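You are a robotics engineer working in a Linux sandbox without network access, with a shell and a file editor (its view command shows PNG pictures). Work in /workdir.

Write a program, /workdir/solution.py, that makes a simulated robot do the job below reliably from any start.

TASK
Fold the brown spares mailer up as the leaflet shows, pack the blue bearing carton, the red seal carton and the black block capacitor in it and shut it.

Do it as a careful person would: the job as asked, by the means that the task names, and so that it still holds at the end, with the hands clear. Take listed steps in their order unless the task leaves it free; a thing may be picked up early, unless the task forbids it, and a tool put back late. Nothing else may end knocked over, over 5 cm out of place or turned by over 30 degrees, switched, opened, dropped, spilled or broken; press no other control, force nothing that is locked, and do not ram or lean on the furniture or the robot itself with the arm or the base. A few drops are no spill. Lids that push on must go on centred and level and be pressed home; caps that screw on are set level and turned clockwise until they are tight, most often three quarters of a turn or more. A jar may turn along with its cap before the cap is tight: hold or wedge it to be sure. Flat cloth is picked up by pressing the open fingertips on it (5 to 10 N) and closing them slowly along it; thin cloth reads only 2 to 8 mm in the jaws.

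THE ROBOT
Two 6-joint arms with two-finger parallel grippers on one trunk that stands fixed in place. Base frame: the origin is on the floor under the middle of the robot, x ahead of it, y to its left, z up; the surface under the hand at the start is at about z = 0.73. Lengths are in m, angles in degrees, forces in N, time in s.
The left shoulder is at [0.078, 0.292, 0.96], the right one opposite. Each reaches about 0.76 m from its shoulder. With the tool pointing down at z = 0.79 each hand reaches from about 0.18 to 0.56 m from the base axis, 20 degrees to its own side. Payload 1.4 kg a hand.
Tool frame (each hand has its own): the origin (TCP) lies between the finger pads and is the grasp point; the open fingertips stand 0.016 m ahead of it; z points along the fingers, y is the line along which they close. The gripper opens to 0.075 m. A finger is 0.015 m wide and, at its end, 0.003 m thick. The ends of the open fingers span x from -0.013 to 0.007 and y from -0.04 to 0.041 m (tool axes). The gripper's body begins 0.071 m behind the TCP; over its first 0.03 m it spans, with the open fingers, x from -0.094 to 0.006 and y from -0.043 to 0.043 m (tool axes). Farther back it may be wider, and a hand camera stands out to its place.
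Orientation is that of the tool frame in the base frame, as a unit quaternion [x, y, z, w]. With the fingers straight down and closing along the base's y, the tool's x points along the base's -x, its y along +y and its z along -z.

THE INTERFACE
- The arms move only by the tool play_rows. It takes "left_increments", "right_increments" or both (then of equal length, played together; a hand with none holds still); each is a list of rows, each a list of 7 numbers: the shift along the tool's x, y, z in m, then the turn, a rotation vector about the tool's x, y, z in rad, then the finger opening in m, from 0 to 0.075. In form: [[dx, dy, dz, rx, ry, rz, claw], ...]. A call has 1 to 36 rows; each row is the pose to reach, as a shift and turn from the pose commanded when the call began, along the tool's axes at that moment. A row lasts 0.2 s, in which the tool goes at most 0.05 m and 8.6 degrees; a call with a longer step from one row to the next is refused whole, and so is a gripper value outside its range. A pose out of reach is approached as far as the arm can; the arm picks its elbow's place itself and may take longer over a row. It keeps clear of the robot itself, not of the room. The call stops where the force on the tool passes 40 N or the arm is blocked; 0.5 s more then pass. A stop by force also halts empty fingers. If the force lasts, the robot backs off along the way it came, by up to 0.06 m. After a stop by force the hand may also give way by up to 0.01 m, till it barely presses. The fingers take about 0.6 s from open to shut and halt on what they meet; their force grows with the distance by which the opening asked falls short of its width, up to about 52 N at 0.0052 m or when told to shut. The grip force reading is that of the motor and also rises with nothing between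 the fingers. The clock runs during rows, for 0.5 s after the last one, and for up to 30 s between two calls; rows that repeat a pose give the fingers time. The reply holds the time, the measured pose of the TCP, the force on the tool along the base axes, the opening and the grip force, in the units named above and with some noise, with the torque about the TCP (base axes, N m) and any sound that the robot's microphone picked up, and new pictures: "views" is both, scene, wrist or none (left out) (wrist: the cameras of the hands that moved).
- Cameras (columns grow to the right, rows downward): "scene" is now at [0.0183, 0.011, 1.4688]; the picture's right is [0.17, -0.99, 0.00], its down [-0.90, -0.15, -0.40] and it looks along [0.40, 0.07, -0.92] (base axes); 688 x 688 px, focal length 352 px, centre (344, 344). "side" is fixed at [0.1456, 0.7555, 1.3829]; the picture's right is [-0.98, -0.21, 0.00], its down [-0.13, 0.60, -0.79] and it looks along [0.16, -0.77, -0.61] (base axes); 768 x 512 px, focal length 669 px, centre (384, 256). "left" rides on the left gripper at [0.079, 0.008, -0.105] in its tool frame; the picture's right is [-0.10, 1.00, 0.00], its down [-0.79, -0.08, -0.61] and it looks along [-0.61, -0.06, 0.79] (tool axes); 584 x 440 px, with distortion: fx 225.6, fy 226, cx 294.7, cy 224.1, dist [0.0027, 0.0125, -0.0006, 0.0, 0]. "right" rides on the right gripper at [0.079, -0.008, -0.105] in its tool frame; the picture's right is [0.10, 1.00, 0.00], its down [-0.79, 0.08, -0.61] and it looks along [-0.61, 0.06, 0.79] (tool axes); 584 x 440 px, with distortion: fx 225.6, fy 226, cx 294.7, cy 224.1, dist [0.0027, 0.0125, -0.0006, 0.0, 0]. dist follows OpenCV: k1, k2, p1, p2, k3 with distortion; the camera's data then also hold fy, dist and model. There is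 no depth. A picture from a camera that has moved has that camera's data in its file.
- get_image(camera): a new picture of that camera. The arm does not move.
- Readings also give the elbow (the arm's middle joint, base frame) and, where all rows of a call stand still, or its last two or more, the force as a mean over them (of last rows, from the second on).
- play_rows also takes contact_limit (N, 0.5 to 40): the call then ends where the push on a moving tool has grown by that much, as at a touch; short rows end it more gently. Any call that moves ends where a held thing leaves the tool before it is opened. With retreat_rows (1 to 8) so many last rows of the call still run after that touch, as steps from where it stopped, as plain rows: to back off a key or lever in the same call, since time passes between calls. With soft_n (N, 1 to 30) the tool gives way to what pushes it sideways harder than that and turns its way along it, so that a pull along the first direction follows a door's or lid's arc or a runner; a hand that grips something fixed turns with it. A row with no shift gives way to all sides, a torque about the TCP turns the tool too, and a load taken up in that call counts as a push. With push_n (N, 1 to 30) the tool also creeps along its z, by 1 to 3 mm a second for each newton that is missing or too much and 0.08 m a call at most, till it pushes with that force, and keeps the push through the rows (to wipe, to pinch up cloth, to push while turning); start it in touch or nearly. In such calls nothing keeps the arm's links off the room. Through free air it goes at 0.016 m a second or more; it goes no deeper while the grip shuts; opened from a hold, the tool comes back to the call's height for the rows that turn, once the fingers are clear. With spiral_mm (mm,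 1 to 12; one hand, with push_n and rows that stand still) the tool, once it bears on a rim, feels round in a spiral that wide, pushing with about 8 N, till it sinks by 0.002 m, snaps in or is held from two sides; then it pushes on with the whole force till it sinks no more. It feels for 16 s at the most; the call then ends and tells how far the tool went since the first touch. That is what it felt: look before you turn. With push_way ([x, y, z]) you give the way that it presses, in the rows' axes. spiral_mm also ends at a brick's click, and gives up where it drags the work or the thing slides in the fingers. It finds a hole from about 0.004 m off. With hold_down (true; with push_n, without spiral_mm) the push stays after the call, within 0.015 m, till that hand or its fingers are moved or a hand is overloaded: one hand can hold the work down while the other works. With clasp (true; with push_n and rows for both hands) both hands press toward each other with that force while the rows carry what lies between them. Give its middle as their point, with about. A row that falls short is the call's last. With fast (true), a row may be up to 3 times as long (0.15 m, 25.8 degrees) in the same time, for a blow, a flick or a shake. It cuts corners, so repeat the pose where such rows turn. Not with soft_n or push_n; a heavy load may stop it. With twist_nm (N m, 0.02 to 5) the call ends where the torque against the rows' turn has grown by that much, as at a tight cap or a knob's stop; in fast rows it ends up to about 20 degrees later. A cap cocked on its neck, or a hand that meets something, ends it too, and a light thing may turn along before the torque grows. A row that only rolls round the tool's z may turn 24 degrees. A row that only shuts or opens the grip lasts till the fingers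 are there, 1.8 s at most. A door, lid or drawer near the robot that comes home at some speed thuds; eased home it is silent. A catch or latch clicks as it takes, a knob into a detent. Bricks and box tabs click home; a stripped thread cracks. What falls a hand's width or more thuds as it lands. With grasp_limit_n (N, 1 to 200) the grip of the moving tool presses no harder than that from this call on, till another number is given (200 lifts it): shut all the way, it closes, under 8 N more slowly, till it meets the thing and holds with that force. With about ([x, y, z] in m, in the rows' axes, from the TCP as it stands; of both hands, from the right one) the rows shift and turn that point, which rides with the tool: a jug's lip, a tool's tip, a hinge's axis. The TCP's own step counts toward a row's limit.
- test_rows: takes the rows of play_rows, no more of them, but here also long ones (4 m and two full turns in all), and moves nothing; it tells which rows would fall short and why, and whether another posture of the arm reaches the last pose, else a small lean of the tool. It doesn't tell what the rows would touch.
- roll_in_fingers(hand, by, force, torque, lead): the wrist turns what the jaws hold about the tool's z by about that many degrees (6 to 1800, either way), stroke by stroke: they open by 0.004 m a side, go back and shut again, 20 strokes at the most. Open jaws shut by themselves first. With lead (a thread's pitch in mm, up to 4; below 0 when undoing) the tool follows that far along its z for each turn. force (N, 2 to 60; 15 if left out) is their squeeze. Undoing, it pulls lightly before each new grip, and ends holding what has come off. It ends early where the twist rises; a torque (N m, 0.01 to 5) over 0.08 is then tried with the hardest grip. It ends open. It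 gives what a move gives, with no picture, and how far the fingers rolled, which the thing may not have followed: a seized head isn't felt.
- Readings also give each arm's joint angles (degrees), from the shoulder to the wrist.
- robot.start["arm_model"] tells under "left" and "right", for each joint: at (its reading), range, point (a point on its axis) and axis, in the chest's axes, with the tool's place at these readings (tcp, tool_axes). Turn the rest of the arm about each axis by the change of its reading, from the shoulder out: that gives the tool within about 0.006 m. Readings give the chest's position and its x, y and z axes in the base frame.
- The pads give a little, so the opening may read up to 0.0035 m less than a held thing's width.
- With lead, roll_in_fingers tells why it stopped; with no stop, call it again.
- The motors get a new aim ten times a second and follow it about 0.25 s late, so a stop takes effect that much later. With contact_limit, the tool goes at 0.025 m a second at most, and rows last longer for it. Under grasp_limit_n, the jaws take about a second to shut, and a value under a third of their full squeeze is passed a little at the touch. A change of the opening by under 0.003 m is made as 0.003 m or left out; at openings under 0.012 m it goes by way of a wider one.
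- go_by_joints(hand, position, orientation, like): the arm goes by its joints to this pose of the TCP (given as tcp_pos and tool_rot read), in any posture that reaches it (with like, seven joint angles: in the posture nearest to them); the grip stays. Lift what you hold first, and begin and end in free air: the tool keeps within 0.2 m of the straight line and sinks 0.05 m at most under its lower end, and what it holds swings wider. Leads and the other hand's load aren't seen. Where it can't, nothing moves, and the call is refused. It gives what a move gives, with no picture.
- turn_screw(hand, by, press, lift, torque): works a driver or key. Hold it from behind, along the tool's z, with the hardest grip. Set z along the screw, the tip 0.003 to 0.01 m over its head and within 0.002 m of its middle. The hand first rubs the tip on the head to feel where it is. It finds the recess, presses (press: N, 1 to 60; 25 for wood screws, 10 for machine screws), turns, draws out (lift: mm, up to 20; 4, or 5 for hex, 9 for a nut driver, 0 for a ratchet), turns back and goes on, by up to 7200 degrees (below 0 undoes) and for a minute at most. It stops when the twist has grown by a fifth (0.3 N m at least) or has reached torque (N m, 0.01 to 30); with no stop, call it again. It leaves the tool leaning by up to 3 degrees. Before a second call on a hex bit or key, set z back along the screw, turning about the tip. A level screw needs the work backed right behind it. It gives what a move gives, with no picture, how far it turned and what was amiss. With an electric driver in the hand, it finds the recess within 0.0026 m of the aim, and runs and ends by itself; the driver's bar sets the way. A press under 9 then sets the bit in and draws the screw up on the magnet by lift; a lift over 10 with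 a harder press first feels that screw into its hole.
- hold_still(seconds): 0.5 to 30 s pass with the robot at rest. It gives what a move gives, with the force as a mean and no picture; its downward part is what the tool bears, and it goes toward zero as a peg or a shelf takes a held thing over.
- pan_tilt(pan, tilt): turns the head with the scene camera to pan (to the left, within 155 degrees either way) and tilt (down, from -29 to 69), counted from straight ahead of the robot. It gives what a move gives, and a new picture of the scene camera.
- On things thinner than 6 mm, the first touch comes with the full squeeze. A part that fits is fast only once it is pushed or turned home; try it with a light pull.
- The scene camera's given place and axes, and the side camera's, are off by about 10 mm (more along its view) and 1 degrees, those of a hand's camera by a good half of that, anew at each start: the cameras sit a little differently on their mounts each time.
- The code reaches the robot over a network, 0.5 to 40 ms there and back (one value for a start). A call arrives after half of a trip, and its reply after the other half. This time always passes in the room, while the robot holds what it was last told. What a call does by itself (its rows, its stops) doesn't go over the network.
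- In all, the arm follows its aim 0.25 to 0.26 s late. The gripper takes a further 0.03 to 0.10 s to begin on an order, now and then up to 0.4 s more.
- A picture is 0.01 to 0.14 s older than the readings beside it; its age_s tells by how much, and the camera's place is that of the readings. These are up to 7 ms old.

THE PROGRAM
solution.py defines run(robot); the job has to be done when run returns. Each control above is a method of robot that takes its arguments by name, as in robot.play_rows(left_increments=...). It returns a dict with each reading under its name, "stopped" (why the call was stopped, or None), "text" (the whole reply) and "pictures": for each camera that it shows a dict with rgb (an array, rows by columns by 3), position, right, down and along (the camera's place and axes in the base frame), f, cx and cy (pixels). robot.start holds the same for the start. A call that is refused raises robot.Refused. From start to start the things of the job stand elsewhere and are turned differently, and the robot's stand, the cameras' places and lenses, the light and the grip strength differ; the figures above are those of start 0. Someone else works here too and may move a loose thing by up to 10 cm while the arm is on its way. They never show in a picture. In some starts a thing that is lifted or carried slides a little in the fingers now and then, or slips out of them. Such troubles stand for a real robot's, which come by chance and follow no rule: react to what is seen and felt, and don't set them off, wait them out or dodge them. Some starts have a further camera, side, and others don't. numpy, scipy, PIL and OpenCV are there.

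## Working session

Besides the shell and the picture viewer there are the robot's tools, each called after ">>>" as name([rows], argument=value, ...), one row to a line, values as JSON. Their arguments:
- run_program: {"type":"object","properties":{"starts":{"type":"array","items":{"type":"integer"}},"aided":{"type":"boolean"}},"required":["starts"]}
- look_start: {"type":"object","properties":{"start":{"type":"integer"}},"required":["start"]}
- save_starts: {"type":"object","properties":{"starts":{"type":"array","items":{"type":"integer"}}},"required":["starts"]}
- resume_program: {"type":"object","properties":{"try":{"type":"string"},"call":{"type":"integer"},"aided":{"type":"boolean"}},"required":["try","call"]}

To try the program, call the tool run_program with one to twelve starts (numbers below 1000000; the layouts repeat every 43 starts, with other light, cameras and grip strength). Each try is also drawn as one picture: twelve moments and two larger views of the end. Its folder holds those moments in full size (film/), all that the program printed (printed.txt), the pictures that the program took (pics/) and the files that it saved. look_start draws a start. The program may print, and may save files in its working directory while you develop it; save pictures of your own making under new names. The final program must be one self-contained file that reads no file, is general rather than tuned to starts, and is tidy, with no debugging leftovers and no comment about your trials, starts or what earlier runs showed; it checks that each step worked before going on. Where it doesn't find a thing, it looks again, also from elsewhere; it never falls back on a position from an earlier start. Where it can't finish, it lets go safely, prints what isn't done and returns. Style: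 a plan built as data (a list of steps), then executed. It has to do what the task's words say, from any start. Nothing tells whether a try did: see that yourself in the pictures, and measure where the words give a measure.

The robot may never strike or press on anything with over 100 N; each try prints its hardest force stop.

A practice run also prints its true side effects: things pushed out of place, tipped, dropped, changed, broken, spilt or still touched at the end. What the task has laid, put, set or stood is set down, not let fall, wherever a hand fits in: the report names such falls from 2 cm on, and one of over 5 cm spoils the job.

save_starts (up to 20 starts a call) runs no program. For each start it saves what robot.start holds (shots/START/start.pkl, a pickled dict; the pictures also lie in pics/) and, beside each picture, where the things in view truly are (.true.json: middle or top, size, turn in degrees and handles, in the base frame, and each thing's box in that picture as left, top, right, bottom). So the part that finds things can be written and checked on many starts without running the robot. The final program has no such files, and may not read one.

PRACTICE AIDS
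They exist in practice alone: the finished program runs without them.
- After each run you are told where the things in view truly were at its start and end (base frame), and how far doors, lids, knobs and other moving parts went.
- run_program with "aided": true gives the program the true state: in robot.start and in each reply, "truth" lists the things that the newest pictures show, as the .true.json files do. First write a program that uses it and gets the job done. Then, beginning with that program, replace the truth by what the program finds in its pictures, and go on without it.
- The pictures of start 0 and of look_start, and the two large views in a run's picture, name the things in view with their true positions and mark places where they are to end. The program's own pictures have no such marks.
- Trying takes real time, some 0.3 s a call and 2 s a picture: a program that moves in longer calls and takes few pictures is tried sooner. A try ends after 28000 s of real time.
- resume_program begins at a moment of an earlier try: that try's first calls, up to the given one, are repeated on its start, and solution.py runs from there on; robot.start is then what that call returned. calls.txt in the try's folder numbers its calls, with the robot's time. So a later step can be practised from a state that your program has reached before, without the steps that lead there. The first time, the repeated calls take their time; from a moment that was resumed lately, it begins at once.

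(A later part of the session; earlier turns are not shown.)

>>> run_program(starts=[262,263,264,265,266,267,268,269,270,271,272,273])

```text
start 262: the program ran to its end; ended at 645 s after 476 calls; force stops 0; side effects: none; picture: runs/125_start262/film.png
truly, at the start (base frame, m): brown spares mailer middle [0.472, 0.034, 0.731], turned 43.0 degrees; blue bearing carton middle [0.61, 0.291, 0.738], turned 53.0 degrees; brown spares mailer inside top [0.469, 0.037, 0.733], turned 43.0 degrees; red seal carton middle [0.694, 0.228, 0.74], turned 86.0 degrees; black block capacitor middle [0.423, -0.204, 0.739], turned 60.0 degrees; brown spares mailer tuck flap middle [0.308, 0.213, 0.731], turned to -0.0 degrees (shut 90.0, open 0.0); brown spares mailer lid middle [0.361, 0.155, 0.731], turned to -0.0 degrees (shut 90.0, open 0.0); brown spares mailer right lid wing middle [0.438, 0.226, 0.731], turned to 0.0 degrees (shut 90.0, open 0.0); brown spares mailer left lid wing middle [0.284, 0.084, 0.731], turned to -0.0 degrees (shut 90.0, open 0.0); brown spares mailer back wall middle [0.416, 0.095, 0.731], turned to -0.0 degrees (shut 90.0, open 0.0); brown spares mailer left inner wall middle [0.329, -0.097, 0.731], turned to -0.0 degrees (shut 90.0, open 0.0); brown spares mailer right back ear middle [0.5, 0.17, 0.731], turned to 0.0 degrees (shut 90.0, open 0.0); brown spares mailer left wall top middle [0.354, -0.074, 0.731], turned to -0.0 degrees (shut 90.0, open 0.0); brown spares mailer left outer wall middle [0.38, -0.05, 0.731], turned to -0.0 degrees (shut 90.0, open 0.0); brown spares mailer left back ear middle [0.334, 0.018, 0.731], turned to 0.0 degrees (shut 90.0, open 0.0); brown spares mailer left front ear middle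 [0.444, -0.102, 0.731], turned to -0.0 degrees (shut 90.0, open 0.0)
truly, at the end (base frame, m): brown spares mailer middle [0.377, 0.005, 0.731], turned -85.0 degrees; blue bearing carton middle [0.37, 0.048, 0.741], turned 93.0 degrees; brown spares mailer inside top [0.381, 0.006, 0.733], turned -85.0 degrees; red seal carton middle [0.376, 0.005, 0.743], turned 88.0 degrees; black block capacitor middle [0.382, -0.041, 0.742], turned 5.0 degrees; brown spares mailer right wall top middle [0.385, -0.084, 0.795], turned to 80.9 degrees (shut 90.0, open 0.0); brown spares mailer left wall top middle [0.37, 0.095, 0.795], turned to 79.7 degrees (shut 90.0, open 0.0); brown spares mailer right front ear middle [0.355, -0.087, 0.762], turned to 89.5 degrees (shut 90.0, open 0.0); brown spares mailer left front ear middle [0.341, 0.093, 0.762], turned to 89.5 degrees (shut 90.0, open 0.0); brown spares mailer right outer wall middle [0.385, -0.088, 0.763], turned to 89.6 degrees (shut 90.0, open 0.0); brown spares mailer left outer wall middle [0.37, 0.099, 0.763], turned to 89.6 degrees (shut 90.0, open 0.0); brown spares mailer right inner wall middle [0.384, -0.081, 0.765], turned to 98.4 degrees (shut 90.0, open 0.0); brown spares mailer left inner wall middle [0.37, 0.092, 0.765], turned to 99.5 degrees (shut 90.0, open 0.0); brown spares mailer right lid wing middle [0.385, -0.071, 0.77], turned to 103.2 degrees (shut 90.0, open 0.0); brown spares mailer left lid wing middle [0.372, 0.084, 0.769], turned to 98.4 degrees (shut 90.0, open 0.0); brown spares mailer left back ear middle [0.398, 0.098, 0.761], turned to 89.5 degrees (shut 90.0, open 0.0)
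truly, parts that move: brown spares mailer tuck flap turns from 90 (shut) to 0 (open) degrees: -0 at the start, -0 to 155.5 on the way, 88.1 at the end; brown spares mailer lid turns from 90 (shut) to 0 (open) degrees: -0 at the start, -1.5 to 91.5 on the way, 91.5 at the end; brown spares mailer right lid wing turns from 90 (shut) to 0 (open) degrees: 0 at the start, -0.2 to 172 on the way, 103.2 at the end; brown spares mailer left lid wing turns from 90 (shut) to 0 (open) degrees: -0 at the start, -0.9 to 172 on the way, 98.4 at the end; brown spares mailer back wall turns from 90 (shut) to 0 (open) degrees: -0 at the start, -0 to 138.7 on the way, 91.2 at the end; brown spares mailer left inner wall turns from 90 (shut) to 0 (open) degrees: -0 at the start, -0 to 111.4 on the way, 99.5 at the end; brown spares mailer right back ear turns from 90 (shut) to 0 (open) degrees: 0 at the start, 0 to 169.8 on the way, 89.5 at the end; brown spares mailer left wall top turns from 90 (shut) to 0 (open) degrees: -0 at the start, -0.1 to 98.2 on the way, 79.7 at the end
UNDONE []

start 263: the program ran to its end; ended at 583 s after 425 calls; force stops 0; side effects: none; picture: runs/125_start263/film.png
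truly, at the start (base frame, m): brown spares mailer middle [0.219, 0.015, 0.731], turned -90.0 degrees; blue bearing carton middle [0.466, 0.137, 0.738], turned -54.0 degrees; brown spares mailer inside top [0.223, 0.015, 0.733], turned -90.0 degrees; red seal carton middle [0.366, 0.256, 0.74], turned 113.0 degrees; black block capacitor middle [0.304, -0.255, 0.739], turned 109.0 degrees; brown spares mailer right back ear middle [0.301, -0.097, 0.731], turned to 0.0 degrees (shut 90.0, open 0.0); brown spares mailer right outer wall middle [0.22, -0.11, 0.731], turned to -0.0 degrees (shut 90.0, open 0.0); brown spares mailer left back ear middle [0.301, 0.128, 0.731], turned to 0.0 degrees (shut 90.0, open 0.0); brown spares mailer right wall top middle [0.22, -0.145, 0.731], turned to -0.0 degrees (shut 90.0, open 0.0); brown spares mailer back wall middle [0.303, 0.015, 0.731], turned to -0.0 degrees (shut 90.0, open 0.0); brown spares mailer left lid wing middle [0.384, 0.12, 0.731], turned to 0.0 degrees (shut 90.0, open 0.0); brown spares mailer left outer wall middle [0.219, 0.14, 0.731], turned to -0.0 degrees (shut 90.0, open 0.0); brown spares mailer right inner wall middle [0.22, -0.179, 0.731], turned to -0.0 degrees (shut 90.0, open 0.0); brown spares mailer right front ear middle [0.138, -0.097, 0.731], turned to -0.0 degrees (shut 90.0, open 0.0); brown spares mailer left wall top middle [0.219, 0.175, 0.731], turned to -0.0 degrees (shut 90.0, open 0.0); brown spares mailer right lid wing middle [0.384, -0.09, 0.731], turned to 0.0 degrees (shut 90.0, open 0.0)
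truly, at the end (base frame, m): brown spares mailer middle [0.378, -0.022, 0.731], turned -90.0 degrees; blue bearing carton middle [0.38, 0.022, 0.741], turned -90.0 degrees; brown spares mailer inside top [0.382, -0.022, 0.733], turned -90.0 degrees; red seal carton middle [0.38, -0.027, 0.743], turned 87.0 degrees; black block capacitor middle [0.378, -0.071, 0.742], turned 177.0 degrees; brown spares mailer right wall top middle [0.378, -0.112, 0.795], turned to 80.3 degrees (shut 90.0, open 0.0); brown spares mailer left wall top middle [0.379, 0.068, 0.795], turned to 79.5 degrees (shut 90.0, open 0.0); brown spares mailer right front ear middle [0.349, -0.112, 0.762], turned to 89.5 degrees (shut 90.0, open 0.0); brown spares mailer left front ear middle [0.349, 0.068, 0.762], turned to 89.5 degrees (shut 90.0, open 0.0); brown spares mailer right outer wall middle [0.378, -0.116, 0.763], turned to 89.6 degrees (shut 90.0, open 0.0); brown spares mailer right inner wall middle [0.378, -0.108, 0.765], turned to 98.9 degrees (shut 90.0, open 0.0); brown spares mailer left outer wall middle [0.379, 0.071, 0.763], turned to 89.7 degrees (shut 90.0, open 0.0); brown spares mailer right lid wing middle [0.379, -0.099, 0.77], turned to 103.2 degrees (shut 90.0, open 0.0); brown spares mailer left inner wall middle [0.379, 0.064, 0.765], turned to 99.8 degrees (shut 90.0, open 0.0); brown spares mailer left lid wing middle [0.38, 0.056, 0.77], turned to 99.4 degrees (shut 90.0, open 0.0); brown spares mailer right back ear middle [0.406, -0.112, 0.761], turned to 89.5 degrees (shut 90.0, open 0.0)
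truly, parts that move: brown spares mailer right back ear turns from 90 (shut) to 0 (open) degrees: 0 at the start, 0 to 168.5 on the way, 89.5 at the end; brown spares mailer right outer wall turns from 90 (shut) to 0 (open) degrees: -0 at the start, -0 to 90.4 on the way, 89.6 at the end; brown spares mailer left back ear turns from 90 (shut) to 0 (open) degrees: 0 at the start, -0.1 to 169.4 on the way, 89.5 at the end; brown spares mailer right wall top turns from 90 (shut) to 0 (open) degrees: -0 at the start, -0 to 98.2 on the way, 80.3 at the end; brown spares mailer back wall turns from 90 (shut) to 0 (open) degrees: -0 at the start, -0 to 138.5 on the way, 91.2 at the end; brown spares mailer left lid wing turns from 90 (shut) to 0 (open) degrees: 0 at the start, -1 to 172 on the way, 99.4 at the end; brown spares mailer left outer wall turns from 90 (shut) to 0 (open) degrees: -0 at the start, -4.9 to 90.4 on the way, 89.7 at the end; brown spares mailer right inner wall turns from 90 (shut) to 0 (open) degrees: -0 at the start, -0 to 108.6 on the way, 98.9 at the end
UNDONE []

start 264: the program ran to its end; ended at 632 s after 469 calls; force stops 0; side effects: none; picture: runs/125_start264/film.png
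truly, at the start (base frame, m): brown spares mailer middle [0.312, -0.058, 0.731], turned -74.0 degrees; blue bearing carton middle [0.412, 0.263, 0.738], turned -47.0 degrees; brown spares mailer inside top [0.316, -0.057, 0.733], turned -74.0 degrees; red seal carton middle [0.45, 0.169, 0.74], turned 80.0 degrees; black block capacitor middle [0.291, -0.366, 0.739], turned -10.0 degrees; brown spares mailer right inner wall middle [0.367, -0.244, 0.731], turned to -0.0 degrees (shut 90.0, open 0.0); brown spares mailer right wall top middle [0.357, -0.211, 0.731], turned to -0.0 degrees (shut 90.0, open 0.0); brown spares mailer left back ear middle [0.359, 0.073, 0.731], turned to 0.0 degrees (shut 90.0, open 0.0); brown spares mailer right outer wall middle [0.347, -0.178, 0.731], turned to -0.0 degrees (shut 90.0, open 0.0); brown spares mailer left lid wing middle [0.44, 0.089, 0.731], turned to 0.0 degrees (shut 90.0, open 0.0); brown spares mailer right back ear middle [0.422, -0.143, 0.731], turned to 0.0 degrees (shut 90.0, open 0.0); brown spares mailer left wall top middle [0.267, 0.095, 0.731], turned to -0.0 degrees (shut 90.0, open 0.0); brown spares mailer left inner wall middle [0.258, 0.128, 0.731], turned to -0.0 degrees (shut 90.0, open 0.0); brown spares mailer left outer wall middle [0.277, 0.062, 0.731], turned to -0.0 degrees (shut 90.0, open 0.0); brown spares mailer right front ear middle [0.265, -0.189, 0.731], turned to -0.0 degrees (shut 90.0, open 0.0); brown spares mailer right lid wing middle [0.499, -0.113, 0.731], turned to 0.0 degrees (shut 90.0, open 0.0)
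truly, at the end (base frame, m): brown spares mailer middle [0.383, -0.001, 0.731], turned -88.0 degrees; blue bearing carton middle [0.381, 0.044, 0.741], turned -90.0 degrees; brown spares mailer inside top [0.387, -0.001, 0.733], turned -88.0 degrees; red seal carton middle [0.386, 0.001, 0.743], turned 87.0 degrees; black block capacitor middle [0.388, -0.047, 0.742], turned -177.0 degrees; brown spares mailer right wall top middle [0.385, -0.091, 0.795], turned to 80.3 degrees (shut 90.0, open 0.0); brown spares mailer left wall top middle [0.381, 0.089, 0.795], turned to 79.7 degrees (shut 90.0, open 0.0); brown spares mailer right outer wall middle [0.386, -0.095, 0.763], turned to 89.6 degrees (shut 90.0, open 0.0); brown spares mailer left front ear middle [0.351, 0.088, 0.762], turned to 89.5 degrees (shut 90.0, open 0.0); brown spares mailer right inner wall middle [0.385, -0.088, 0.765], turned to 98.9 degrees (shut 90.0, open 0.0); brown spares mailer left outer wall middle [0.381, 0.092, 0.763], turned to 89.6 degrees (shut 90.0, open 0.0); brown spares mailer right lid wing middle [0.386, -0.078, 0.77], turned to 103.2 degrees (shut 90.0, open 0.0); brown spares mailer left inner wall middle [0.381, 0.085, 0.765], turned to 99.5 degrees (shut 90.0, open 0.0); brown spares mailer left lid wing middle [0.382, 0.077, 0.769], turned to 98.4 degrees (shut 90.0, open 0.0); brown spares mailer right back ear middle [0.414, -0.091, 0.761], turned to 89.5 degrees (shut 90.0, open 0.0); brown spares mailer left back ear middle [0.409, 0.09, 0.761], turned to 89.5 degrees (shut 90.0, open 0.0)
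truly, parts that move: brown spares mailer right inner wall turns from 90 (shut) to 0 (open) degrees: -0 at the start, -0 to 108.9 on the way, 98.9 at the end; brown spares mailer right wall top turns from 90 (shut) to 0 (open) degrees: -0 at the start, -0.1 to 98.1 on the way, 80.3 at the end; brown spares mailer left back ear turns from 90 (shut) to 0 (open) degrees: 0 at the start, -0.2 to 169.7 on the way, 89.5 at the end; brown spares mailer right outer wall turns from 90 (shut) to 0 (open) degrees: -0 at the start, -0 to 90.4 on the way, 89.6 at the end; brown spares mailer left lid wing turns from 90 (shut) to 0 (open) degrees: 0 at the start, -1.1 to 172 on the way, 98.4 at the end; brown spares mailer right back ear turns from 90 (shut) to 0 (open) degrees: 0 at the start, 0 to 171.1 on the way, 89.5 at the end; brown spares mailer left wall top turns from 90 (shut) to 0 (open) degrees: -0 at the start, -0.1 to 98.2 on the way, 79.7 at the end; brown spares mailer left inner wall turns from 90 (shut) to 0 (open) degrees: -0 at the start, -0 to 110.4 on the way, 99.5 at the end
UNDONE []

start 265: the program ran to its end; ended at 647 s after 469 calls; force stops 0; side effects: none; picture: runs/125_start265/film.png
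truly, at the start (base frame, m): brown spares mailer middle [0.416, -0.195, 0.731], turned -22.0 degrees; blue bearing carton middle [0.317, 0.167, 0.738], turned 87.0 degrees; brown spares mailer inside top [0.417, -0.191, 0.733], turned -22.0 degrees; red seal carton middle [0.533, 0.127, 0.74], turned 5.0 degrees; black block capacitor middle [0.619, -0.389, 0.739], turned 124.0 degrees; brown spares mailer front wall middle [0.385, -0.272, 0.731], turned to 0.0 degrees (shut 90.0, open 0.0); brown spares mailer left front ear middle [0.281, -0.229, 0.731], turned to -0.0 degrees (shut 90.0, open 0.0); brown spares mailer left outer wall middle [0.3, -0.148, 0.731], turned to -0.0 degrees (shut 90.0, open 0.0); brown spares mailer left wall top middle [0.267, -0.136, 0.731], turned to -0.0 degrees (shut 90.0, open 0.0); brown spares mailer right front ear middle [0.49, -0.312, 0.731], turned to -0.0 degrees (shut 90.0, open 0.0); brown spares mailer left inner wall middle [0.236, -0.123, 0.731], turned to -0.0 degrees (shut 90.0, open 0.0); brown spares mailer back wall middle [0.447, -0.117, 0.731], turned to -0.0 degrees (shut 90.0, open 0.0); brown spares mailer left back ear middle [0.341, -0.077, 0.731], turned to 0.0 degrees (shut 90.0, open 0.0); brown spares mailer right outer wall middle [0.532, -0.241, 0.731], turned to -0.0 degrees (shut 90.0, open 0.0); brown spares mailer left lid wing middle [0.379, -0.003, 0.731], turned to 0.0 degrees (shut 90.0, open 0.0); brown spares mailer right wall top middle [0.564, -0.254, 0.731], turned to -0.0 degrees (shut 90.0, open 0.0)
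truly, at the end (base frame, m): brown spares mailer middle [0.379, -0.004, 0.731], turned -89.0 degrees; blue bearing carton middle [0.378, 0.039, 0.741], turned 180.0 degrees; brown spares mailer inside top [0.383, -0.004, 0.733], turned -89.0 degrees; red seal carton middle [0.381, -0.003, 0.743], turned -4.0 degrees; black block capacitor middle [0.382, -0.049, 0.742], turned 180.0 degrees; brown spares mailer right wall top middle [0.382, -0.094, 0.795], turned to 80.4 degrees (shut 90.0, open 0.0); brown spares mailer left wall top middle [0.377, 0.086, 0.795], turned to 79.9 degrees (shut 90.0, open 0.0); brown spares mailer left front ear middle [0.348, 0.085, 0.762], turned to 89.5 degrees (shut 90.0, open 0.0); brown spares mailer right outer wall middle [0.382, -0.097, 0.763], turned to 89.6 degrees (shut 90.0, open 0.0); brown spares mailer right inner wall middle [0.381, -0.09, 0.765], turned to 98.8 degrees (shut 90.0, open 0.0); brown spares mailer left outer wall middle [0.377, 0.089, 0.763], turned to 89.6 degrees (shut 90.0, open 0.0); brown spares mailer right lid wing middle [0.383, -0.081, 0.77], turned to 103.2 degrees (shut 90.0, open 0.0); brown spares mailer left inner wall middle [0.377, 0.082, 0.765], turned to 99.4 degrees (shut 90.0, open 0.0); brown spares mailer left lid wing middle [0.379, 0.074, 0.77], turned to 99.1 degrees (shut 90.0, open 0.0); large former block middle [0.37, 0.44, 0.736], turned -8.0 degrees; brown spares mailer right back ear middle [0.41, -0.093, 0.761], turned to 89.5 degrees (shut 90.0, open 0.0)
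truly, parts that move: brown spares mailer front wall turns from 90 (shut) to 0 (open) degrees: 0 at the start, -27 to 89.5 on the way, 89.2 at the end; brown spares mailer left front ear turns from 90 (shut) to 0 (open) degrees: -0 at the start, -0 to 172 on the way, 89.5 at the end; brown spares mailer left outer wall turns from 90 (shut) to 0 (open) degrees: -0 at the start, -4.9 to 90.4 on the way, 89.6 at the end; brown spares mailer left wall top turns from 90 (shut) to 0 (open) degrees: -0 at the start, -0.1 to 99 on the way, 79.9 at the end; brown spares mailer right front ear turns from 90 (shut) to 0 (open) degrees: -0 at the start, -0 to 172 on the way, 89.5 at the end; brown spares mailer left inner wall turns from 90 (shut) to 0 (open) degrees: -0 at the start, -0 to 110.6 on the way, 99.4 at the end; brown spares mailer back wall turns from 90 (shut) to 0 (open) degrees: -0 at the start, -0 to 138.8 on the way, 91.2 at the end; brown spares mailer left back ear turns from 90 (shut) to 0 (open) degrees: 0 at the start, -0.2 to 168.3 on the way, 89.5 at the end
UNDONE []

start 266: the program ran to its end; ended at 713 s after 522 calls; force stops 0; side effects: none; picture: runs/125_start266/film.png
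truly, at the start (base frame, m): brown spares mailer middle [0.437, 0.112, 0.731], turned -111.0 degrees; blue bearing carton middle [0.62, 0.433, 0.738], turned -3.0 degrees; brown spares mailer inside top [0.441, 0.11, 0.733], turned -111.0 degrees; red seal carton middle [0.711, 0.324, 0.74], turned -41.0 degrees; black block capacitor middle [0.485, -0.167, 0.739], turned 155.0 degrees; brown spares mailer left front ear middle [0.402, 0.246, 0.731], turned to -0.0 degrees (shut 90.0, open 0.0); brown spares mailer right inner wall middle [0.367, -0.069, 0.731], turned to -0.0 degrees (shut 90.0, open 0.0); brown spares mailer right front ear middle [0.321, 0.036, 0.731], turned to -0.0 degrees (shut 90.0, open 0.0); brown spares mailer right wall top middle [0.38, -0.038, 0.731], turned to -0.0 degrees (shut 90.0, open 0.0); brown spares mailer front wall middle [0.36, 0.141, 0.731], turned to 0.0 degrees (shut 90.0, open 0.0); brown spares mailer right outer wall middle [0.392, -0.005, 0.731], turned to -0.0 degrees (shut 90.0, open 0.0); brown spares mailer left outer wall middle [0.483, 0.228, 0.731], turned to -0.0 degrees (shut 90.0, open 0.0); brown spares mailer left wall top middle [0.495, 0.261, 0.731], turned to -0.0 degrees (shut 90.0, open 0.0); brown spares mailer left inner wall middle [0.507, 0.292, 0.731], turned to -0.0 degrees (shut 90.0, open 0.0); brown spares mailer right back ear middle [0.473, -0.023, 0.731], turned to 0.0 degrees (shut 90.0, open 0.0); brown spares mailer left back ear middle [0.554, 0.187, 0.731], turned to 0.0 degrees (shut 90.0, open 0.0)
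truly, at the end (base frame, m): brown spares mailer middle [0.384, 0.002, 0.731], turned -87.0 degrees; blue bearing carton middle [0.379, 0.046, 0.741], turned 1.0 degrees; red seal carton middle [0.385, 0.003, 0.743], turned -93.0 degrees; black block capacitor middle [0.387, -0.044, 0.742], turned -178.0 degrees; brown spares mailer right wall top middle [0.388, -0.088, 0.795], turned to 81.2 degrees (shut 90.0, open 0.0); brown spares mailer left wall top middle [0.379, 0.092, 0.795], turned to 79.8 degrees (shut 90.0, open 0.0); brown spares mailer right front ear middle [0.359, -0.089, 0.762], turned to 89.5 degrees (shut 90.0, open 0.0); brown spares mailer left front ear middle [0.35, 0.091, 0.762], turned to 89.5 degrees (shut 90.0, open 0.0); brown spares mailer right outer wall middle [0.388, -0.091, 0.763], turned to 89.6 degrees (shut 90.0, open 0.0); brown spares mailer right inner wall middle [0.388, -0.084, 0.765], turned to 98.1 degrees (shut 90.0, open 0.0); brown spares mailer left outer wall middle [0.379, 0.096, 0.763], turned to 89.6 degrees (shut 90.0, open 0.0); brown spares mailer right lid wing middle [0.389, -0.074, 0.77], turned to 103.2 degrees (shut 90.0, open 0.0); brown spares mailer left inner wall middle [0.379, 0.088, 0.765], turned to 99.5 degrees (shut 90.0, open 0.0); brown spares mailer left lid wing middle [0.381, 0.081, 0.769], turned to 98.8 degrees (shut 90.0, open 0.0); brown spares mailer right back ear middle [0.416, -0.086, 0.761], turned to 89.5 degrees (shut 90.0, open 0.0); brown spares mailer left back ear middle [0.407, 0.094, 0.761], turned to 89.5 degrees (shut 90.0, open 0.0)
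truly, parts that move: brown spares mailer left front ear turns from 90 (shut) to 0 (open) degrees: -0 at the start, -0 to 170.8 on the way, 89.5 at the end; brown spares mailer right inner wall turns from 90 (shut) to 0 (open) degrees: -0 at the start, -0 to 109.9 on the way, 98.1 at the end; brown spares mailer right front ear turns from 90 (shut) to 0 (open) degrees: -0 at the start, -0 to 172 on the way, 89.5 at the end; brown spares mailer right wall top turns from 90 (shut) to 0 (open) degrees: -0 at the start, -0.1 to 98.2 on the way, 81.2 at the end; brown spares mailer front wall turns from 90 (shut) to 0 (open) degrees: 0 at the start, -25.2 to 93.3 on the way, 89.2 at the end; brown spares mailer right outer wall turns from 90 (shut) to 0 (open) degrees: -0 at the start, -0 to 90.4 on the way, 89.6 at the end; brown spares mailer left outer wall turns from 90 (shut) to 0 (open) degrees: -0 at the start, -4 to 90.4 on the way, 89.6 at the end; brown spares mailer left wall top turns from 90 (shut) to 0 (open) degrees: -0 at the start, -0 to 98.2 on the way, 79.8 at the end
5 [64-74] FAIL 433,103,-113 :: move the black block capacitor aside: the hand missed the black block capacitor
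   [163] REACH right row 1 (row 1: the arm can't take that pose from this posture; short by 0.0 m and 7.0 degrees)
7 [139-173] FAIL 370,5,-93 front4 :: raise the front wall: the front wall's edge slipped from the fingers
   [492] REACH left  row 1 (row 1: the arm can't take that pose from this posture; short by 0.0 m and 3.0 degrees)
UNDONE []

start 267: the program ran to its end; ended at 661 s after 489 calls; force stops 0; side effects: none; picture: runs/125_start267/film.png
truly, at the start (base frame, m): brown spares mailer middle [0.336, 0.01, 0.731], turned -105.0 degrees; blue bearing carton middle [0.563, 0.294, 0.738], turned -39.0 degrees; brown spares mailer inside top [0.34, 0.009, 0.733], turned -105.0 degrees; red seal carton middle [0.323, 0.327, 0.74], turned -53.0 degrees; black block capacitor middle [0.539, -0.209, 0.739], turned -169.0 degrees; brown spares mailer left inner wall middle [0.385, 0.197, 0.731], turned to -0.0 degrees (shut 90.0, open 0.0); brown spares mailer left wall top middle [0.376, 0.165, 0.731], turned to -0.0 degrees (shut 90.0, open 0.0); brown spares mailer left outer wall middle [0.367, 0.131, 0.731], turned to -0.0 degrees (shut 90.0, open 0.0); brown spares mailer left front ear middle [0.285, 0.139, 0.731], turned to -0.0 degrees (shut 90.0, open 0.0); brown spares mailer front wall middle [0.256, 0.031, 0.731], turned to 0.0 degrees (shut 90.0, open 0.0); brown spares mailer right front ear middle [0.229, -0.079, 0.731], turned to -0.0 degrees (shut 90.0, open 0.0); brown spares mailer right outer wall middle [0.305, -0.111, 0.731], turned to -0.0 degrees (shut 90.0, open 0.0); brown spares mailer left back ear middle [0.443, 0.098, 0.731], turned to 0.0 degrees (shut 90.0, open 0.0); brown spares mailer right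 wall top middle [0.296, -0.145, 0.731], turned to -0.0 degrees (shut 90.0, open 0.0); brown spares mailer back wall middle [0.417, -0.011, 0.731], turned to -0.0 degrees (shut 90.0, open 0.0); brown spares mailer right back ear middle [0.387, -0.12, 0.731], turned to 0.0 degrees (shut 90.0, open 0.0)
truly, at the end (base frame, m): brown spares mailer middle [0.378, -0.016, 0.731], turned -89.0 degrees; blue bearing carton middle [0.378, 0.028, 0.741], turned 0.0 degrees; red seal carton middle [0.378, -0.015, 0.743], turned 85.0 degrees; black block capacitor middle [0.377, -0.063, 0.742], turned -178.0 degrees; brown spares mailer right wall top middle [0.379, -0.106, 0.795], turned to 80.3 degrees (shut 90.0, open 0.0); brown spares mailer left wall top middle [0.377, 0.074, 0.795], turned to 80.0 degrees (shut 90.0, open 0.0); brown spares mailer right front ear middle [0.35, -0.106, 0.762], turned to 89.5 degrees (shut 90.0, open 0.0); brown spares mailer left front ear middle [0.348, 0.074, 0.762], turned to 89.5 degrees (shut 90.0, open 0.0); brown spares mailer right outer wall middle [0.379, -0.109, 0.763], turned to 89.6 degrees (shut 90.0, open 0.0); brown spares mailer left outer wall middle [0.377, 0.078, 0.763], turned to 89.6 degrees (shut 90.0, open 0.0); brown spares mailer right inner wall middle [0.379, -0.102, 0.765], turned to 99.0 degrees (shut 90.0, open 0.0); brown spares mailer left inner wall middle [0.377, 0.071, 0.765], turned to 99.2 degrees (shut 90.0, open 0.0); brown spares mailer right lid wing middle [0.381, -0.092, 0.77], turned to 103.2 degrees (shut 90.0, open 0.0); brown spares mailer left lid wing middle [0.379, 0.063, 0.769], turned to 98.6 degrees (shut 90.0, open 0.0); brown spares mailer left back ear middle [0.405, 0.075, 0.761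], turned to 89.5 degrees (shut 90.0, open 0.0); brown spares mailer lid middle [0.378, -0.016, 0.792], turned to 91.4 degrees (shut 90.0, open 0.0)
truly, parts that move: brown spares mailer left inner wall turns from 90 (shut) to 0 (open) degrees: -0 at the start, -0 to 110.8 on the way, 99.2 at the end; brown spares mailer left wall top turns from 90 (shut) to 0 (open) degrees: -0 at the start, -0 to 98.3 on the way, 80 at the end; brown spares mailer left outer wall turns from 90 (shut) to 0 (open) degrees: -0 at the start, -4.6 to 90.4 on the way, 89.6 at the end; brown spares mailer left front ear turns from 90 (shut) to 0 (open) degrees: -0 at the start, -0 to 172 on the way, 89.5 at the end; brown spares mailer front wall turns from 90 (shut) to 0 (open) degrees: 0 at the start, -25 to 90.8 on the way, 89.2 at the end; brown spares mailer right front ear turns from 90 (shut) to 0 (open) degrees: -0 at the start, -0 to 171.6 on the way, 89.5 at the end; brown spares mailer right outer wall turns from 90 (shut) to 0 (open) degrees: -0 at the start, -0 to 90.4 on the way, 89.6 at the end; brown spares mailer left back ear turns from 90 (shut) to 0 (open) degrees: 0 at the start, 0 to 171.2 on the way, 89.5 at the end
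   [226] REACH left  row 1 (row 1: the arm can't take that pose from this posture; short by 0.0 m and 4.0 degrees)
20 [356-370] FAIL 384,0,-90 lid-2 :: pack the red seal carton: the red seal carton slipped out
   red None
UNDONE []

start 268: the program ran to its end; ended at 705 s after 578 calls; force stops 0; side effects: none; picture: runs/125_start268/film.png
truly, at the start (base frame, m): brown spares mailer middle [0.328, 0.025, 0.731], turned -60.0 degrees; blue bearing carton middle [0.374, 0.317, 0.738], turned -32.0 degrees; brown spares mailer inside top [0.331, 0.027, 0.733], turned -60.0 degrees; red seal carton middle [0.292, 0.291, 0.74], turned 143.0 degrees; black block capacitor middle [0.493, -0.227, 0.739], turned 5.0 degrees; brown spares mailer right front ear middle [0.315, -0.114, 0.731], turned to -0.0 degrees (shut 90.0, open 0.0); brown spares mailer right outer wall middle [0.391, -0.083, 0.731], turned to -0.0 degrees (shut 90.0, open 0.0); brown spares mailer right wall top middle [0.409, -0.113, 0.731], turned to -0.0 degrees (shut 90.0, open 0.0); brown spares mailer front wall middle [0.257, -0.017, 0.731], turned to 0.0 degrees (shut 90.0, open 0.0); brown spares mailer right inner wall middle [0.426, -0.142, 0.731], turned to -0.0 degrees (shut 90.0, open 0.0); brown spares mailer right back ear middle [0.455, -0.031, 0.731], turned to 0.0 degrees (shut 90.0, open 0.0); brown spares mailer left wall top middle [0.247, 0.163, 0.731], turned to -0.0 degrees (shut 90.0, open 0.0); brown spares mailer left outer wall middle [0.264, 0.133, 0.731], turned to -0.0 degrees (shut 90.0, open 0.0); brown spares mailer left inner wall middle [0.23, 0.192, 0.731], turned to -0.0 degrees (shut 90.0, open 0.0); brown spares mailer left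 back ear middle [0.341, 0.163, 0.731], turned to 0.0 degrees (shut 90.0, open 0.0); brown spares mailer back wall middle [0.399, 0.067, 0.731], turned to -0.0 degrees (shut 90.0, open 0.0)
truly, at the end (base frame, m): 
truly, parts that move: brown spares mailer right front ear turns from 90 (shut) to 0 (open) degrees: -0 at the start, -0 to 172 on the way, 89.5 at the end; brown spares mailer right outer wall turns from 90 (shut) to 0 (open) degrees: -0 at the start, -0 to 90.4 on the way, 89.6 at the end; brown spares mailer right wall top turns from 90 (shut) to 0 (open) degrees: -0 at the start, -0.1 to 98.1 on the way, 80.7 at the end; brown spares mailer front wall turns from 90 (shut) to 0 (open) degrees: 0 at the start, -24.8 to 90.8 on the way, 89.3 at the end; brown spares mailer right inner wall turns from 90 (shut) to 0 (open) degrees: -0 at the start, -0 to 111.2 on the way, 98.6 at the end; brown spares mailer right back ear turns from 90 (shut) to 0 (open) degrees: 0 at the start, 0 to 171 on the way, 89.5 at the end; brown spares mailer left wall top turns from 90 (shut) to 0 (open) degrees: -0 at the start, -0.1 to 98.1 on the way, 79.9 at the end; brown spares mailer left outer wall turns from 90 (shut) to 0 (open) degrees: -0 at the start, -4 to 90.4 on the way, 89.6 at the end
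5 [45-56] FAIL 324,20,-61 :: move the black block capacitor aside: the black block capacitor slipped out
21 [379-393] FAIL 385,-2,-90 lid-8 :: pack the black block capacitor: the black block capacitor slipped out
   bla None
21 [399-417] FAIL 384,-1,-90 lid-8 :: pack the black block capacitor: the black block capacitor lies where the hand cannot take it
   bla None
21 [421-439] FAIL 385,-2,-90 lid-5 :: pack the black block capacitor: the black block capacitor lies where the hand cannot take it
   bla None
21 [443-461] FAIL 385,-2,-90 lid-4 :: pack the black block capacitor: the black block capacitor lies where the hand cannot take it
   bla None
21 [465-483] FAIL 384,-2,-90 lid-2 :: pack the black block capacitor: the black block capacitor lies where the hand cannot take it
   bla None
21 [487-505] FAIL 385,-2,-90 lid-3 :: pack the black block capacitor: the black block capacitor lies where the hand cannot take it
   bla None
21 [509-527] FAIL 385,-2,-90 lid-3 :: pack the black block capacitor: the black block capacitor lies where the hand cannot take it
   bla None
21 [531-549] FAIL 385,-2,-90 lid-3 :: pack the black block capacitor: the black block capacitor lies where the hand cannot take it
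   bla None
21 [553-571] FAIL 385,-2,-90 lid-5 :: pack the black block capacitor: the black block capacitor lies where the hand cannot take it
UNDONE ['pack the black block capacitor']

start 269: the program ran to its end; ended at 669 s after 516 calls; force stops 0; side effects: none; picture: runs/125_start269/film.png
truly, at the start (base frame, m): brown spares mailer middle [0.405, 0.043, 0.731], turned -130.0 degrees; blue bearing carton middle [0.307, 0.355, 0.738], turned 57.0 degrees; brown spares mailer inside top [0.408, 0.04, 0.733], turned -130.0 degrees; red seal carton middle [0.491, 0.312, 0.74], turned -55.0 degrees; black block capacitor middle [0.549, -0.267, 0.739], turned 175.0 degrees; brown spares mailer left front ear middle [0.415, 0.181, 0.731], turned to -0.0 degrees (shut 90.0, open 0.0); brown spares mailer front wall middle [0.342, 0.096, 0.731], turned to 0.0 degrees (shut 90.0, open 0.0); brown spares mailer left outer wall middle [0.485, 0.139, 0.731], turned to -0.0 degrees (shut 90.0, open 0.0); brown spares mailer left wall top middle [0.508, 0.166, 0.731], turned to -0.0 degrees (shut 90.0, open 0.0); brown spares mailer left inner wall middle [0.529, 0.192, 0.731], turned to -0.0 degrees (shut 90.0, open 0.0); brown spares mailer right front ear middle [0.27, 0.009, 0.731], turned to -0.0 degrees (shut 90.0, open 0.0); brown spares mailer right inner wall middle [0.281, -0.106, 0.731], turned to -0.0 degrees (shut 90.0, open 0.0); brown spares mailer left back ear middle [0.54, 0.077, 0.731], turned to 0.0 degrees (shut 90.0, open 0.0); brown spares mailer right lid wing middle [0.464, -0.143, 0.731], turned to 0.0 degrees (shut 90.0, open 0.0); brown spares mailer back wall middle [0.469, -0.01, 0.731], turned to -0.0 degrees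 (shut 90.0, open 0.0); brown spares mailer right outer wall middle [0.325, -0.053, 0.731], turned to -0.0 degrees (shut 90.0, open 0.0)
truly, at the end (base frame, m): brown spares mailer middle [0.382, -0.009, 0.731], turned -87.0 degrees; blue bearing carton middle [0.375, 0.035, 0.741], turned 4.0 degrees; brown spares mailer inside top [0.386, -0.008, 0.733], turned -87.0 degrees; black block capacitor middle [0.381, -0.056, 0.742], turned -176.0 degrees; brown spares mailer right wall top middle [0.387, -0.099, 0.795], turned to 79.8 degrees (shut 90.0, open 0.0); brown spares mailer left wall top middle [0.377, 0.081, 0.795], turned to 79.3 degrees (shut 90.0, open 0.0); brown spares mailer right front ear middle [0.357, -0.1, 0.762], turned to 89.5 degrees (shut 90.0, open 0.0); brown spares mailer left front ear middle [0.347, 0.08, 0.762], turned to 89.5 degrees (shut 90.0, open 0.0); brown spares mailer right outer wall middle [0.387, -0.102, 0.763], turned to 89.6 degrees (shut 90.0, open 0.0); brown spares mailer left outer wall middle [0.376, 0.085, 0.763], turned to 89.7 degrees (shut 90.0, open 0.0); brown spares mailer right inner wall middle [0.386, -0.095, 0.765], turned to 99.5 degrees (shut 90.0, open 0.0); brown spares mailer left inner wall middle [0.377, 0.078, 0.765], turned to 99.9 degrees (shut 90.0, open 0.0); brown spares mailer right lid wing middle [0.387, -0.085, 0.77], turned to 103.2 degrees (shut 90.0, open 0.0); brown spares mailer left lid wing middle [0.379, 0.07, 0.769], turned to 98.7 degrees (shut 90.0, open 0.0); brown spares mailer left back ear middle [0.405, 0.083, 0.761], turned to 89.5 degrees (shut 90.0, open 0.0); brown spares mailer right back ear middle [0.415, -0.097, 0.761], turned to 89.5 degrees (shut 90.0, open 0.0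)
truly, parts that move: brown spares mailer left front ear turns from 90 (shut) to 0 (open) degrees: -0 at the start, -0 to 169.8 on the way, 89.5 at the end; brown spares mailer front wall turns from 90 (shut) to 0 (open) degrees: 0 at the start, -28 to 90.6 on the way, 89.2 at the end; brown spares mailer left outer wall turns from 90 (shut) to 0 (open) degrees: -0 at the start, -5.1 to 90.4 on the way, 89.7 at the end; brown spares mailer left wall top turns from 90 (shut) to 0 (open) degrees: -0 at the start, -0 to 98.2 on the way, 79.3 at the end; brown spares mailer left inner wall turns from 90 (shut) to 0 (open) degrees: -0 at the start, -0 to 111.2 on the way, 99.9 at the end; brown spares mailer right front ear turns from 90 (shut) to 0 (open) degrees: -0 at the start, -0 to 169.6 on the way, 89.5 at the end; brown spares mailer right inner wall turns from 90 (shut) to 0 (open) degrees: -0 at the start, -0 to 111.1 on the way, 99.5 at the end; brown spares mailer left back ear turns from 90 (shut) to 0 (open) degrees: 0 at the start, 0 to 168.7 on the way, 89.5 at the end
1 [3-35] FAIL 395,44,-130 :: learn the hands' and cameras' errors: the pictures of the blank do not agree
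UNDONE []

start 270: the program ran to its end; ended at 584 s after 441 calls; force stops 1, the hardest at 42 N; side effects: none; picture: runs/125_start270/film.png
truly, at the start (base frame, m): brown spares mailer middle [0.318, -0.105, 0.731], turned -105.0 degrees; blue bearing carton middle [0.243, 0.119, 0.738], turned 60.0 degrees; brown spares mailer inside top [0.322, -0.106, 0.733], turned -105.0 degrees; red seal carton middle [0.56, 0.214, 0.74], turned -97.0 degrees; black block capacitor middle [0.472, -0.365, 0.739], turned 151.0 degrees; brown spares mailer right back ear middle [0.367, -0.235, 0.731], turned to 0.0 degrees (shut 90.0, open 0.0); brown spares mailer right outer wall middle [0.285, -0.226, 0.731], turned to -0.0 degrees (shut 90.0, open 0.0); brown spares mailer back wall middle [0.398, -0.127, 0.731], turned to -0.0 degrees (shut 90.0, open 0.0); brown spares mailer right wall top middle [0.276, -0.259, 0.731], turned to -0.0 degrees (shut 90.0, open 0.0); brown spares mailer right lid wing middle [0.449, -0.25, 0.731], turned to 0.0 degrees (shut 90.0, open 0.0); brown spares mailer right inner wall middle [0.267, -0.292, 0.731], turned to -0.0 degrees (shut 90.0, open 0.0); brown spares mailer right front ear middle [0.21, -0.192, 0.731], turned to -0.0 degrees (shut 90.0, open 0.0); brown spares mailer lid middle [0.477, -0.148, 0.731], turned to -0.0 degrees (shut 90.0, open 0.0); brown spares mailer front wall middle [0.238, -0.083, 0.731], turned to 0.0 degrees (shut 90.0, open 0.0); brown spares mailer left front ear middle [0.269, 0.025, 0.731], turned to -0.0 degrees (shut 90.0, open 0.0); brown spares mailer left wall top middle [0.36, 0.049, 0.731], turned to -0.0 degrees (shut 90.0, open 0.0)
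truly, at the end (base frame, m): brown spares mailer middle [0.385, -0.024, 0.731], turned -91.0 degrees; blue bearing carton middle [0.386, 0.02, 0.741], turned -2.0 degrees; brown spares mailer inside top [0.389, -0.024, 0.733], turned -91.0 degrees; red seal carton middle [0.39, -0.024, 0.743], turned -97.0 degrees; black block capacitor middle [0.383, -0.069, 0.742], turned -178.0 degrees; brown spares mailer right wall top middle [0.384, -0.114, 0.795], turned to 80.1 degrees (shut 90.0, open 0.0); brown spares mailer left wall top middle [0.387, 0.066, 0.795], turned to 79.4 degrees (shut 90.0, open 0.0); brown spares mailer right front ear middle [0.355, -0.113, 0.762], turned to 89.5 degrees (shut 90.0, open 0.0); brown spares mailer left front ear middle [0.357, 0.067, 0.762], turned to 89.5 degrees (shut 90.0, open 0.0); brown spares mailer right outer wall middle [0.384, -0.117, 0.763], turned to 89.6 degrees (shut 90.0, open 0.0); brown spares mailer left outer wall middle [0.387, 0.07, 0.763], turned to 89.7 degrees (shut 90.0, open 0.0); brown spares mailer right inner wall middle [0.384, -0.11, 0.765], turned to 99.1 degrees (shut 90.0, open 0.0); large former block middle [0.32, 0.44, 0.736], turned -8.0 degrees; brown spares mailer left inner wall middle [0.386, 0.063, 0.765], turned to 99.8 degrees (shut 90.0, open 0.0); brown spares mailer right lid wing middle [0.386, -0.1, 0.77], turned to 103.2 degrees (shut 90.0, open 0.0); brown spares mailer left lid wing middle [0.388, 0.055, 0.769], turned to 98.6 degrees (shut 90.0, open 0.0)
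truly, parts that move: brown spares mailer right back ear turns from 90 (shut) to 0 (open) degrees: 0 at the start, 0 to 169.2 on the way, 89.5 at the end; brown spares mailer right outer wall turns from 90 (shut) to 0 (open) degrees: -0 at the start, -0 to 90.4 on the way, 89.6 at the end; brown spares mailer back wall turns from 90 (shut) to 0 (open) degrees: -0 at the start, -0 to 138.7 on the way, 91.2 at the end; brown spares mailer right wall top turns from 90 (shut) to 0 (open) degrees: -0 at the start, -0.1 to 98.1 on the way, 80.1 at the end; brown spares mailer right lid wing turns from 90 (shut) to 0 (open) degrees: 0 at the start, 0 to 172 on the way, 103.2 at the end; brown spares mailer right inner wall turns from 90 (shut) to 0 (open) degrees: -0 at the start, -0 to 110.9 on the way, 99.1 at the end; brown spares mailer right front ear turns from 90 (shut) to 0 (open) degrees: -0 at the start, -0 to 172 on the way, 89.5 at the end; brown spares mailer lid turns from 90 (shut) to 0 (open) degrees: -0 at the start, -0.6 to 91.5 on the way, 91.5 at the end
   [124] STOP row 1 (right hand): the force on the tool passed its limit at
UNDONE []

start 271: the program ran to its end; ended at 580 s after 437 calls; force stops 0; side effects: none; picture: runs/125_start271/film.png
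truly, at the start (base frame, m): brown spares mailer middle [0.37, 0.033, 0.731], turned -99.0 degrees; blue bearing carton middle [0.542, 0.305, 0.738], turned -162.0 degrees; brown spares mailer inside top [0.374, 0.032, 0.733], turned -99.0 degrees; red seal carton middle [0.301, 0.429, 0.74], turned 136.0 degrees; black block capacitor middle [0.464, -0.184, 0.739], turned 17.0 degrees; brown spares mailer right front ear middle [0.271, -0.065, 0.731], turned to -0.0 degrees (shut 90.0, open 0.0); brown spares mailer front wall middle [0.288, 0.046, 0.731], turned to 0.0 degrees (shut 90.0, open 0.0); brown spares mailer right outer wall middle [0.349, -0.091, 0.731], turned to -0.0 degrees (shut 90.0, open 0.0); brown spares mailer right wall top middle [0.344, -0.125, 0.731], turned to -0.0 degrees (shut 90.0, open 0.0); brown spares mailer right inner wall middle [0.338, -0.158, 0.731], turned to -0.0 degrees (shut 90.0, open 0.0); brown spares mailer right back ear middle [0.432, -0.092, 0.731], turned to 0.0 degrees (shut 90.0, open 0.0); brown spares mailer left front ear middle [0.307, 0.157, 0.731], turned to -0.0 degrees (shut 90.0, open 0.0); brown spares mailer back wall middle [0.452, 0.019, 0.731], turned to -0.0 degrees (shut 90.0, open 0.0); brown spares mailer left inner wall middle [0.401, 0.224, 0.731], turned to -0.0 degrees (shut 90.0, open 0.0); brown spares mailer left wall top middle [0.396, 0.191, 0.731], turned to -0.0 degrees (shut 90.0, open 0.0); brown spares mailer left outer wall middle [0.39, 0.156, 0.731], turned to -0.0 degrees (shut 90.0, open 0.0)
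truly, at the end (base frame, m): brown spares mailer middle [0.373, -0.004, 0.731], turned -91.0 degrees; blue bearing carton middle [0.375, 0.043, 0.741], turned 178.0 degrees; red seal carton middle [0.377, -0.001, 0.743], turned 171.0 degrees; black block capacitor middle [0.371, -0.049, 0.742], turned -1.0 degrees; brown spares mailer right wall top middle [0.371, -0.094, 0.795], turned to 80.0 degrees (shut 90.0, open 0.0); brown spares mailer left wall top middle [0.374, 0.086, 0.795], turned to 79.9 degrees (shut 90.0, open 0.0); brown spares mailer right front ear middle [0.342, -0.094, 0.762], turned to 89.5 degrees (shut 90.0, open 0.0); brown spares mailer left front ear middle [0.345, 0.087, 0.762], turned to 89.5 degrees (shut 90.0, open 0.0); brown spares mailer right outer wall middle [0.371, -0.098, 0.763], turned to 89.6 degrees (shut 90.0, open 0.0); brown spares mailer right inner wall middle [0.371, -0.09, 0.765], turned to 99.2 degrees (shut 90.0, open 0.0); brown spares mailer left outer wall middle [0.374, 0.089, 0.763], turned to 89.6 degrees (shut 90.0, open 0.0); brown spares mailer right lid wing middle [0.373, -0.081, 0.77], turned to 103.2 degrees (shut 90.0, open 0.0); brown spares mailer left inner wall middle [0.374, 0.082, 0.765], turned to 99.3 degrees (shut 90.0, open 0.0); brown spares mailer left lid wing middle [0.375, 0.074, 0.77], turned to 98.9 degrees (shut 90.0, open 0.0); brown spares mailer right back ear middle [0.399, -0.095, 0.761], turned to 89.5 degrees (shut 90.0, open 0.0); brown spares mailer left back ear middle [0.402, 0.086, 0.761], turned to 89.5 degrees (shut 90.0, open 0.0)
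truly, parts that move: brown spares mailer right front ear turns from 90 (shut) to 0 (open) degrees: -0 at the start, -0 to 172 on the way, 89.5 at the end; brown spares mailer front wall turns from 90 (shut) to 0 (open) degrees: 0 at the start, -27.8 to 89.5 on the way, 89.2 at the end; brown spares mailer right outer wall turns from 90 (shut) to 0 (open) degrees: -0 at the start, -0 to 90.4 on the way, 89.6 at the end; brown spares mailer right wall top turns from 90 (shut) to 0 (open) degrees: -0 at the start, -0.1 to 98.2 on the way, 80 at the end; brown spares mailer right inner wall turns from 90 (shut) to 0 (open) degrees: -0 at the start, -0 to 111.1 on the way, 99.2 at the end; brown spares mailer right back ear turns from 90 (shut) to 0 (open) degrees: 0 at the start, 0 to 170.1 on the way, 89.5 at the end; brown spares mailer left front ear turns from 90 (shut) to 0 (open) degrees: -0 at the start, -0 to 172 on the way, 89.5 at the end; brown spares mailer back wall turns from 90 (shut) to 0 (open) degrees: -0 at the start, -0 to 138.8 on the way, 91.2 at the end
UNDONE []

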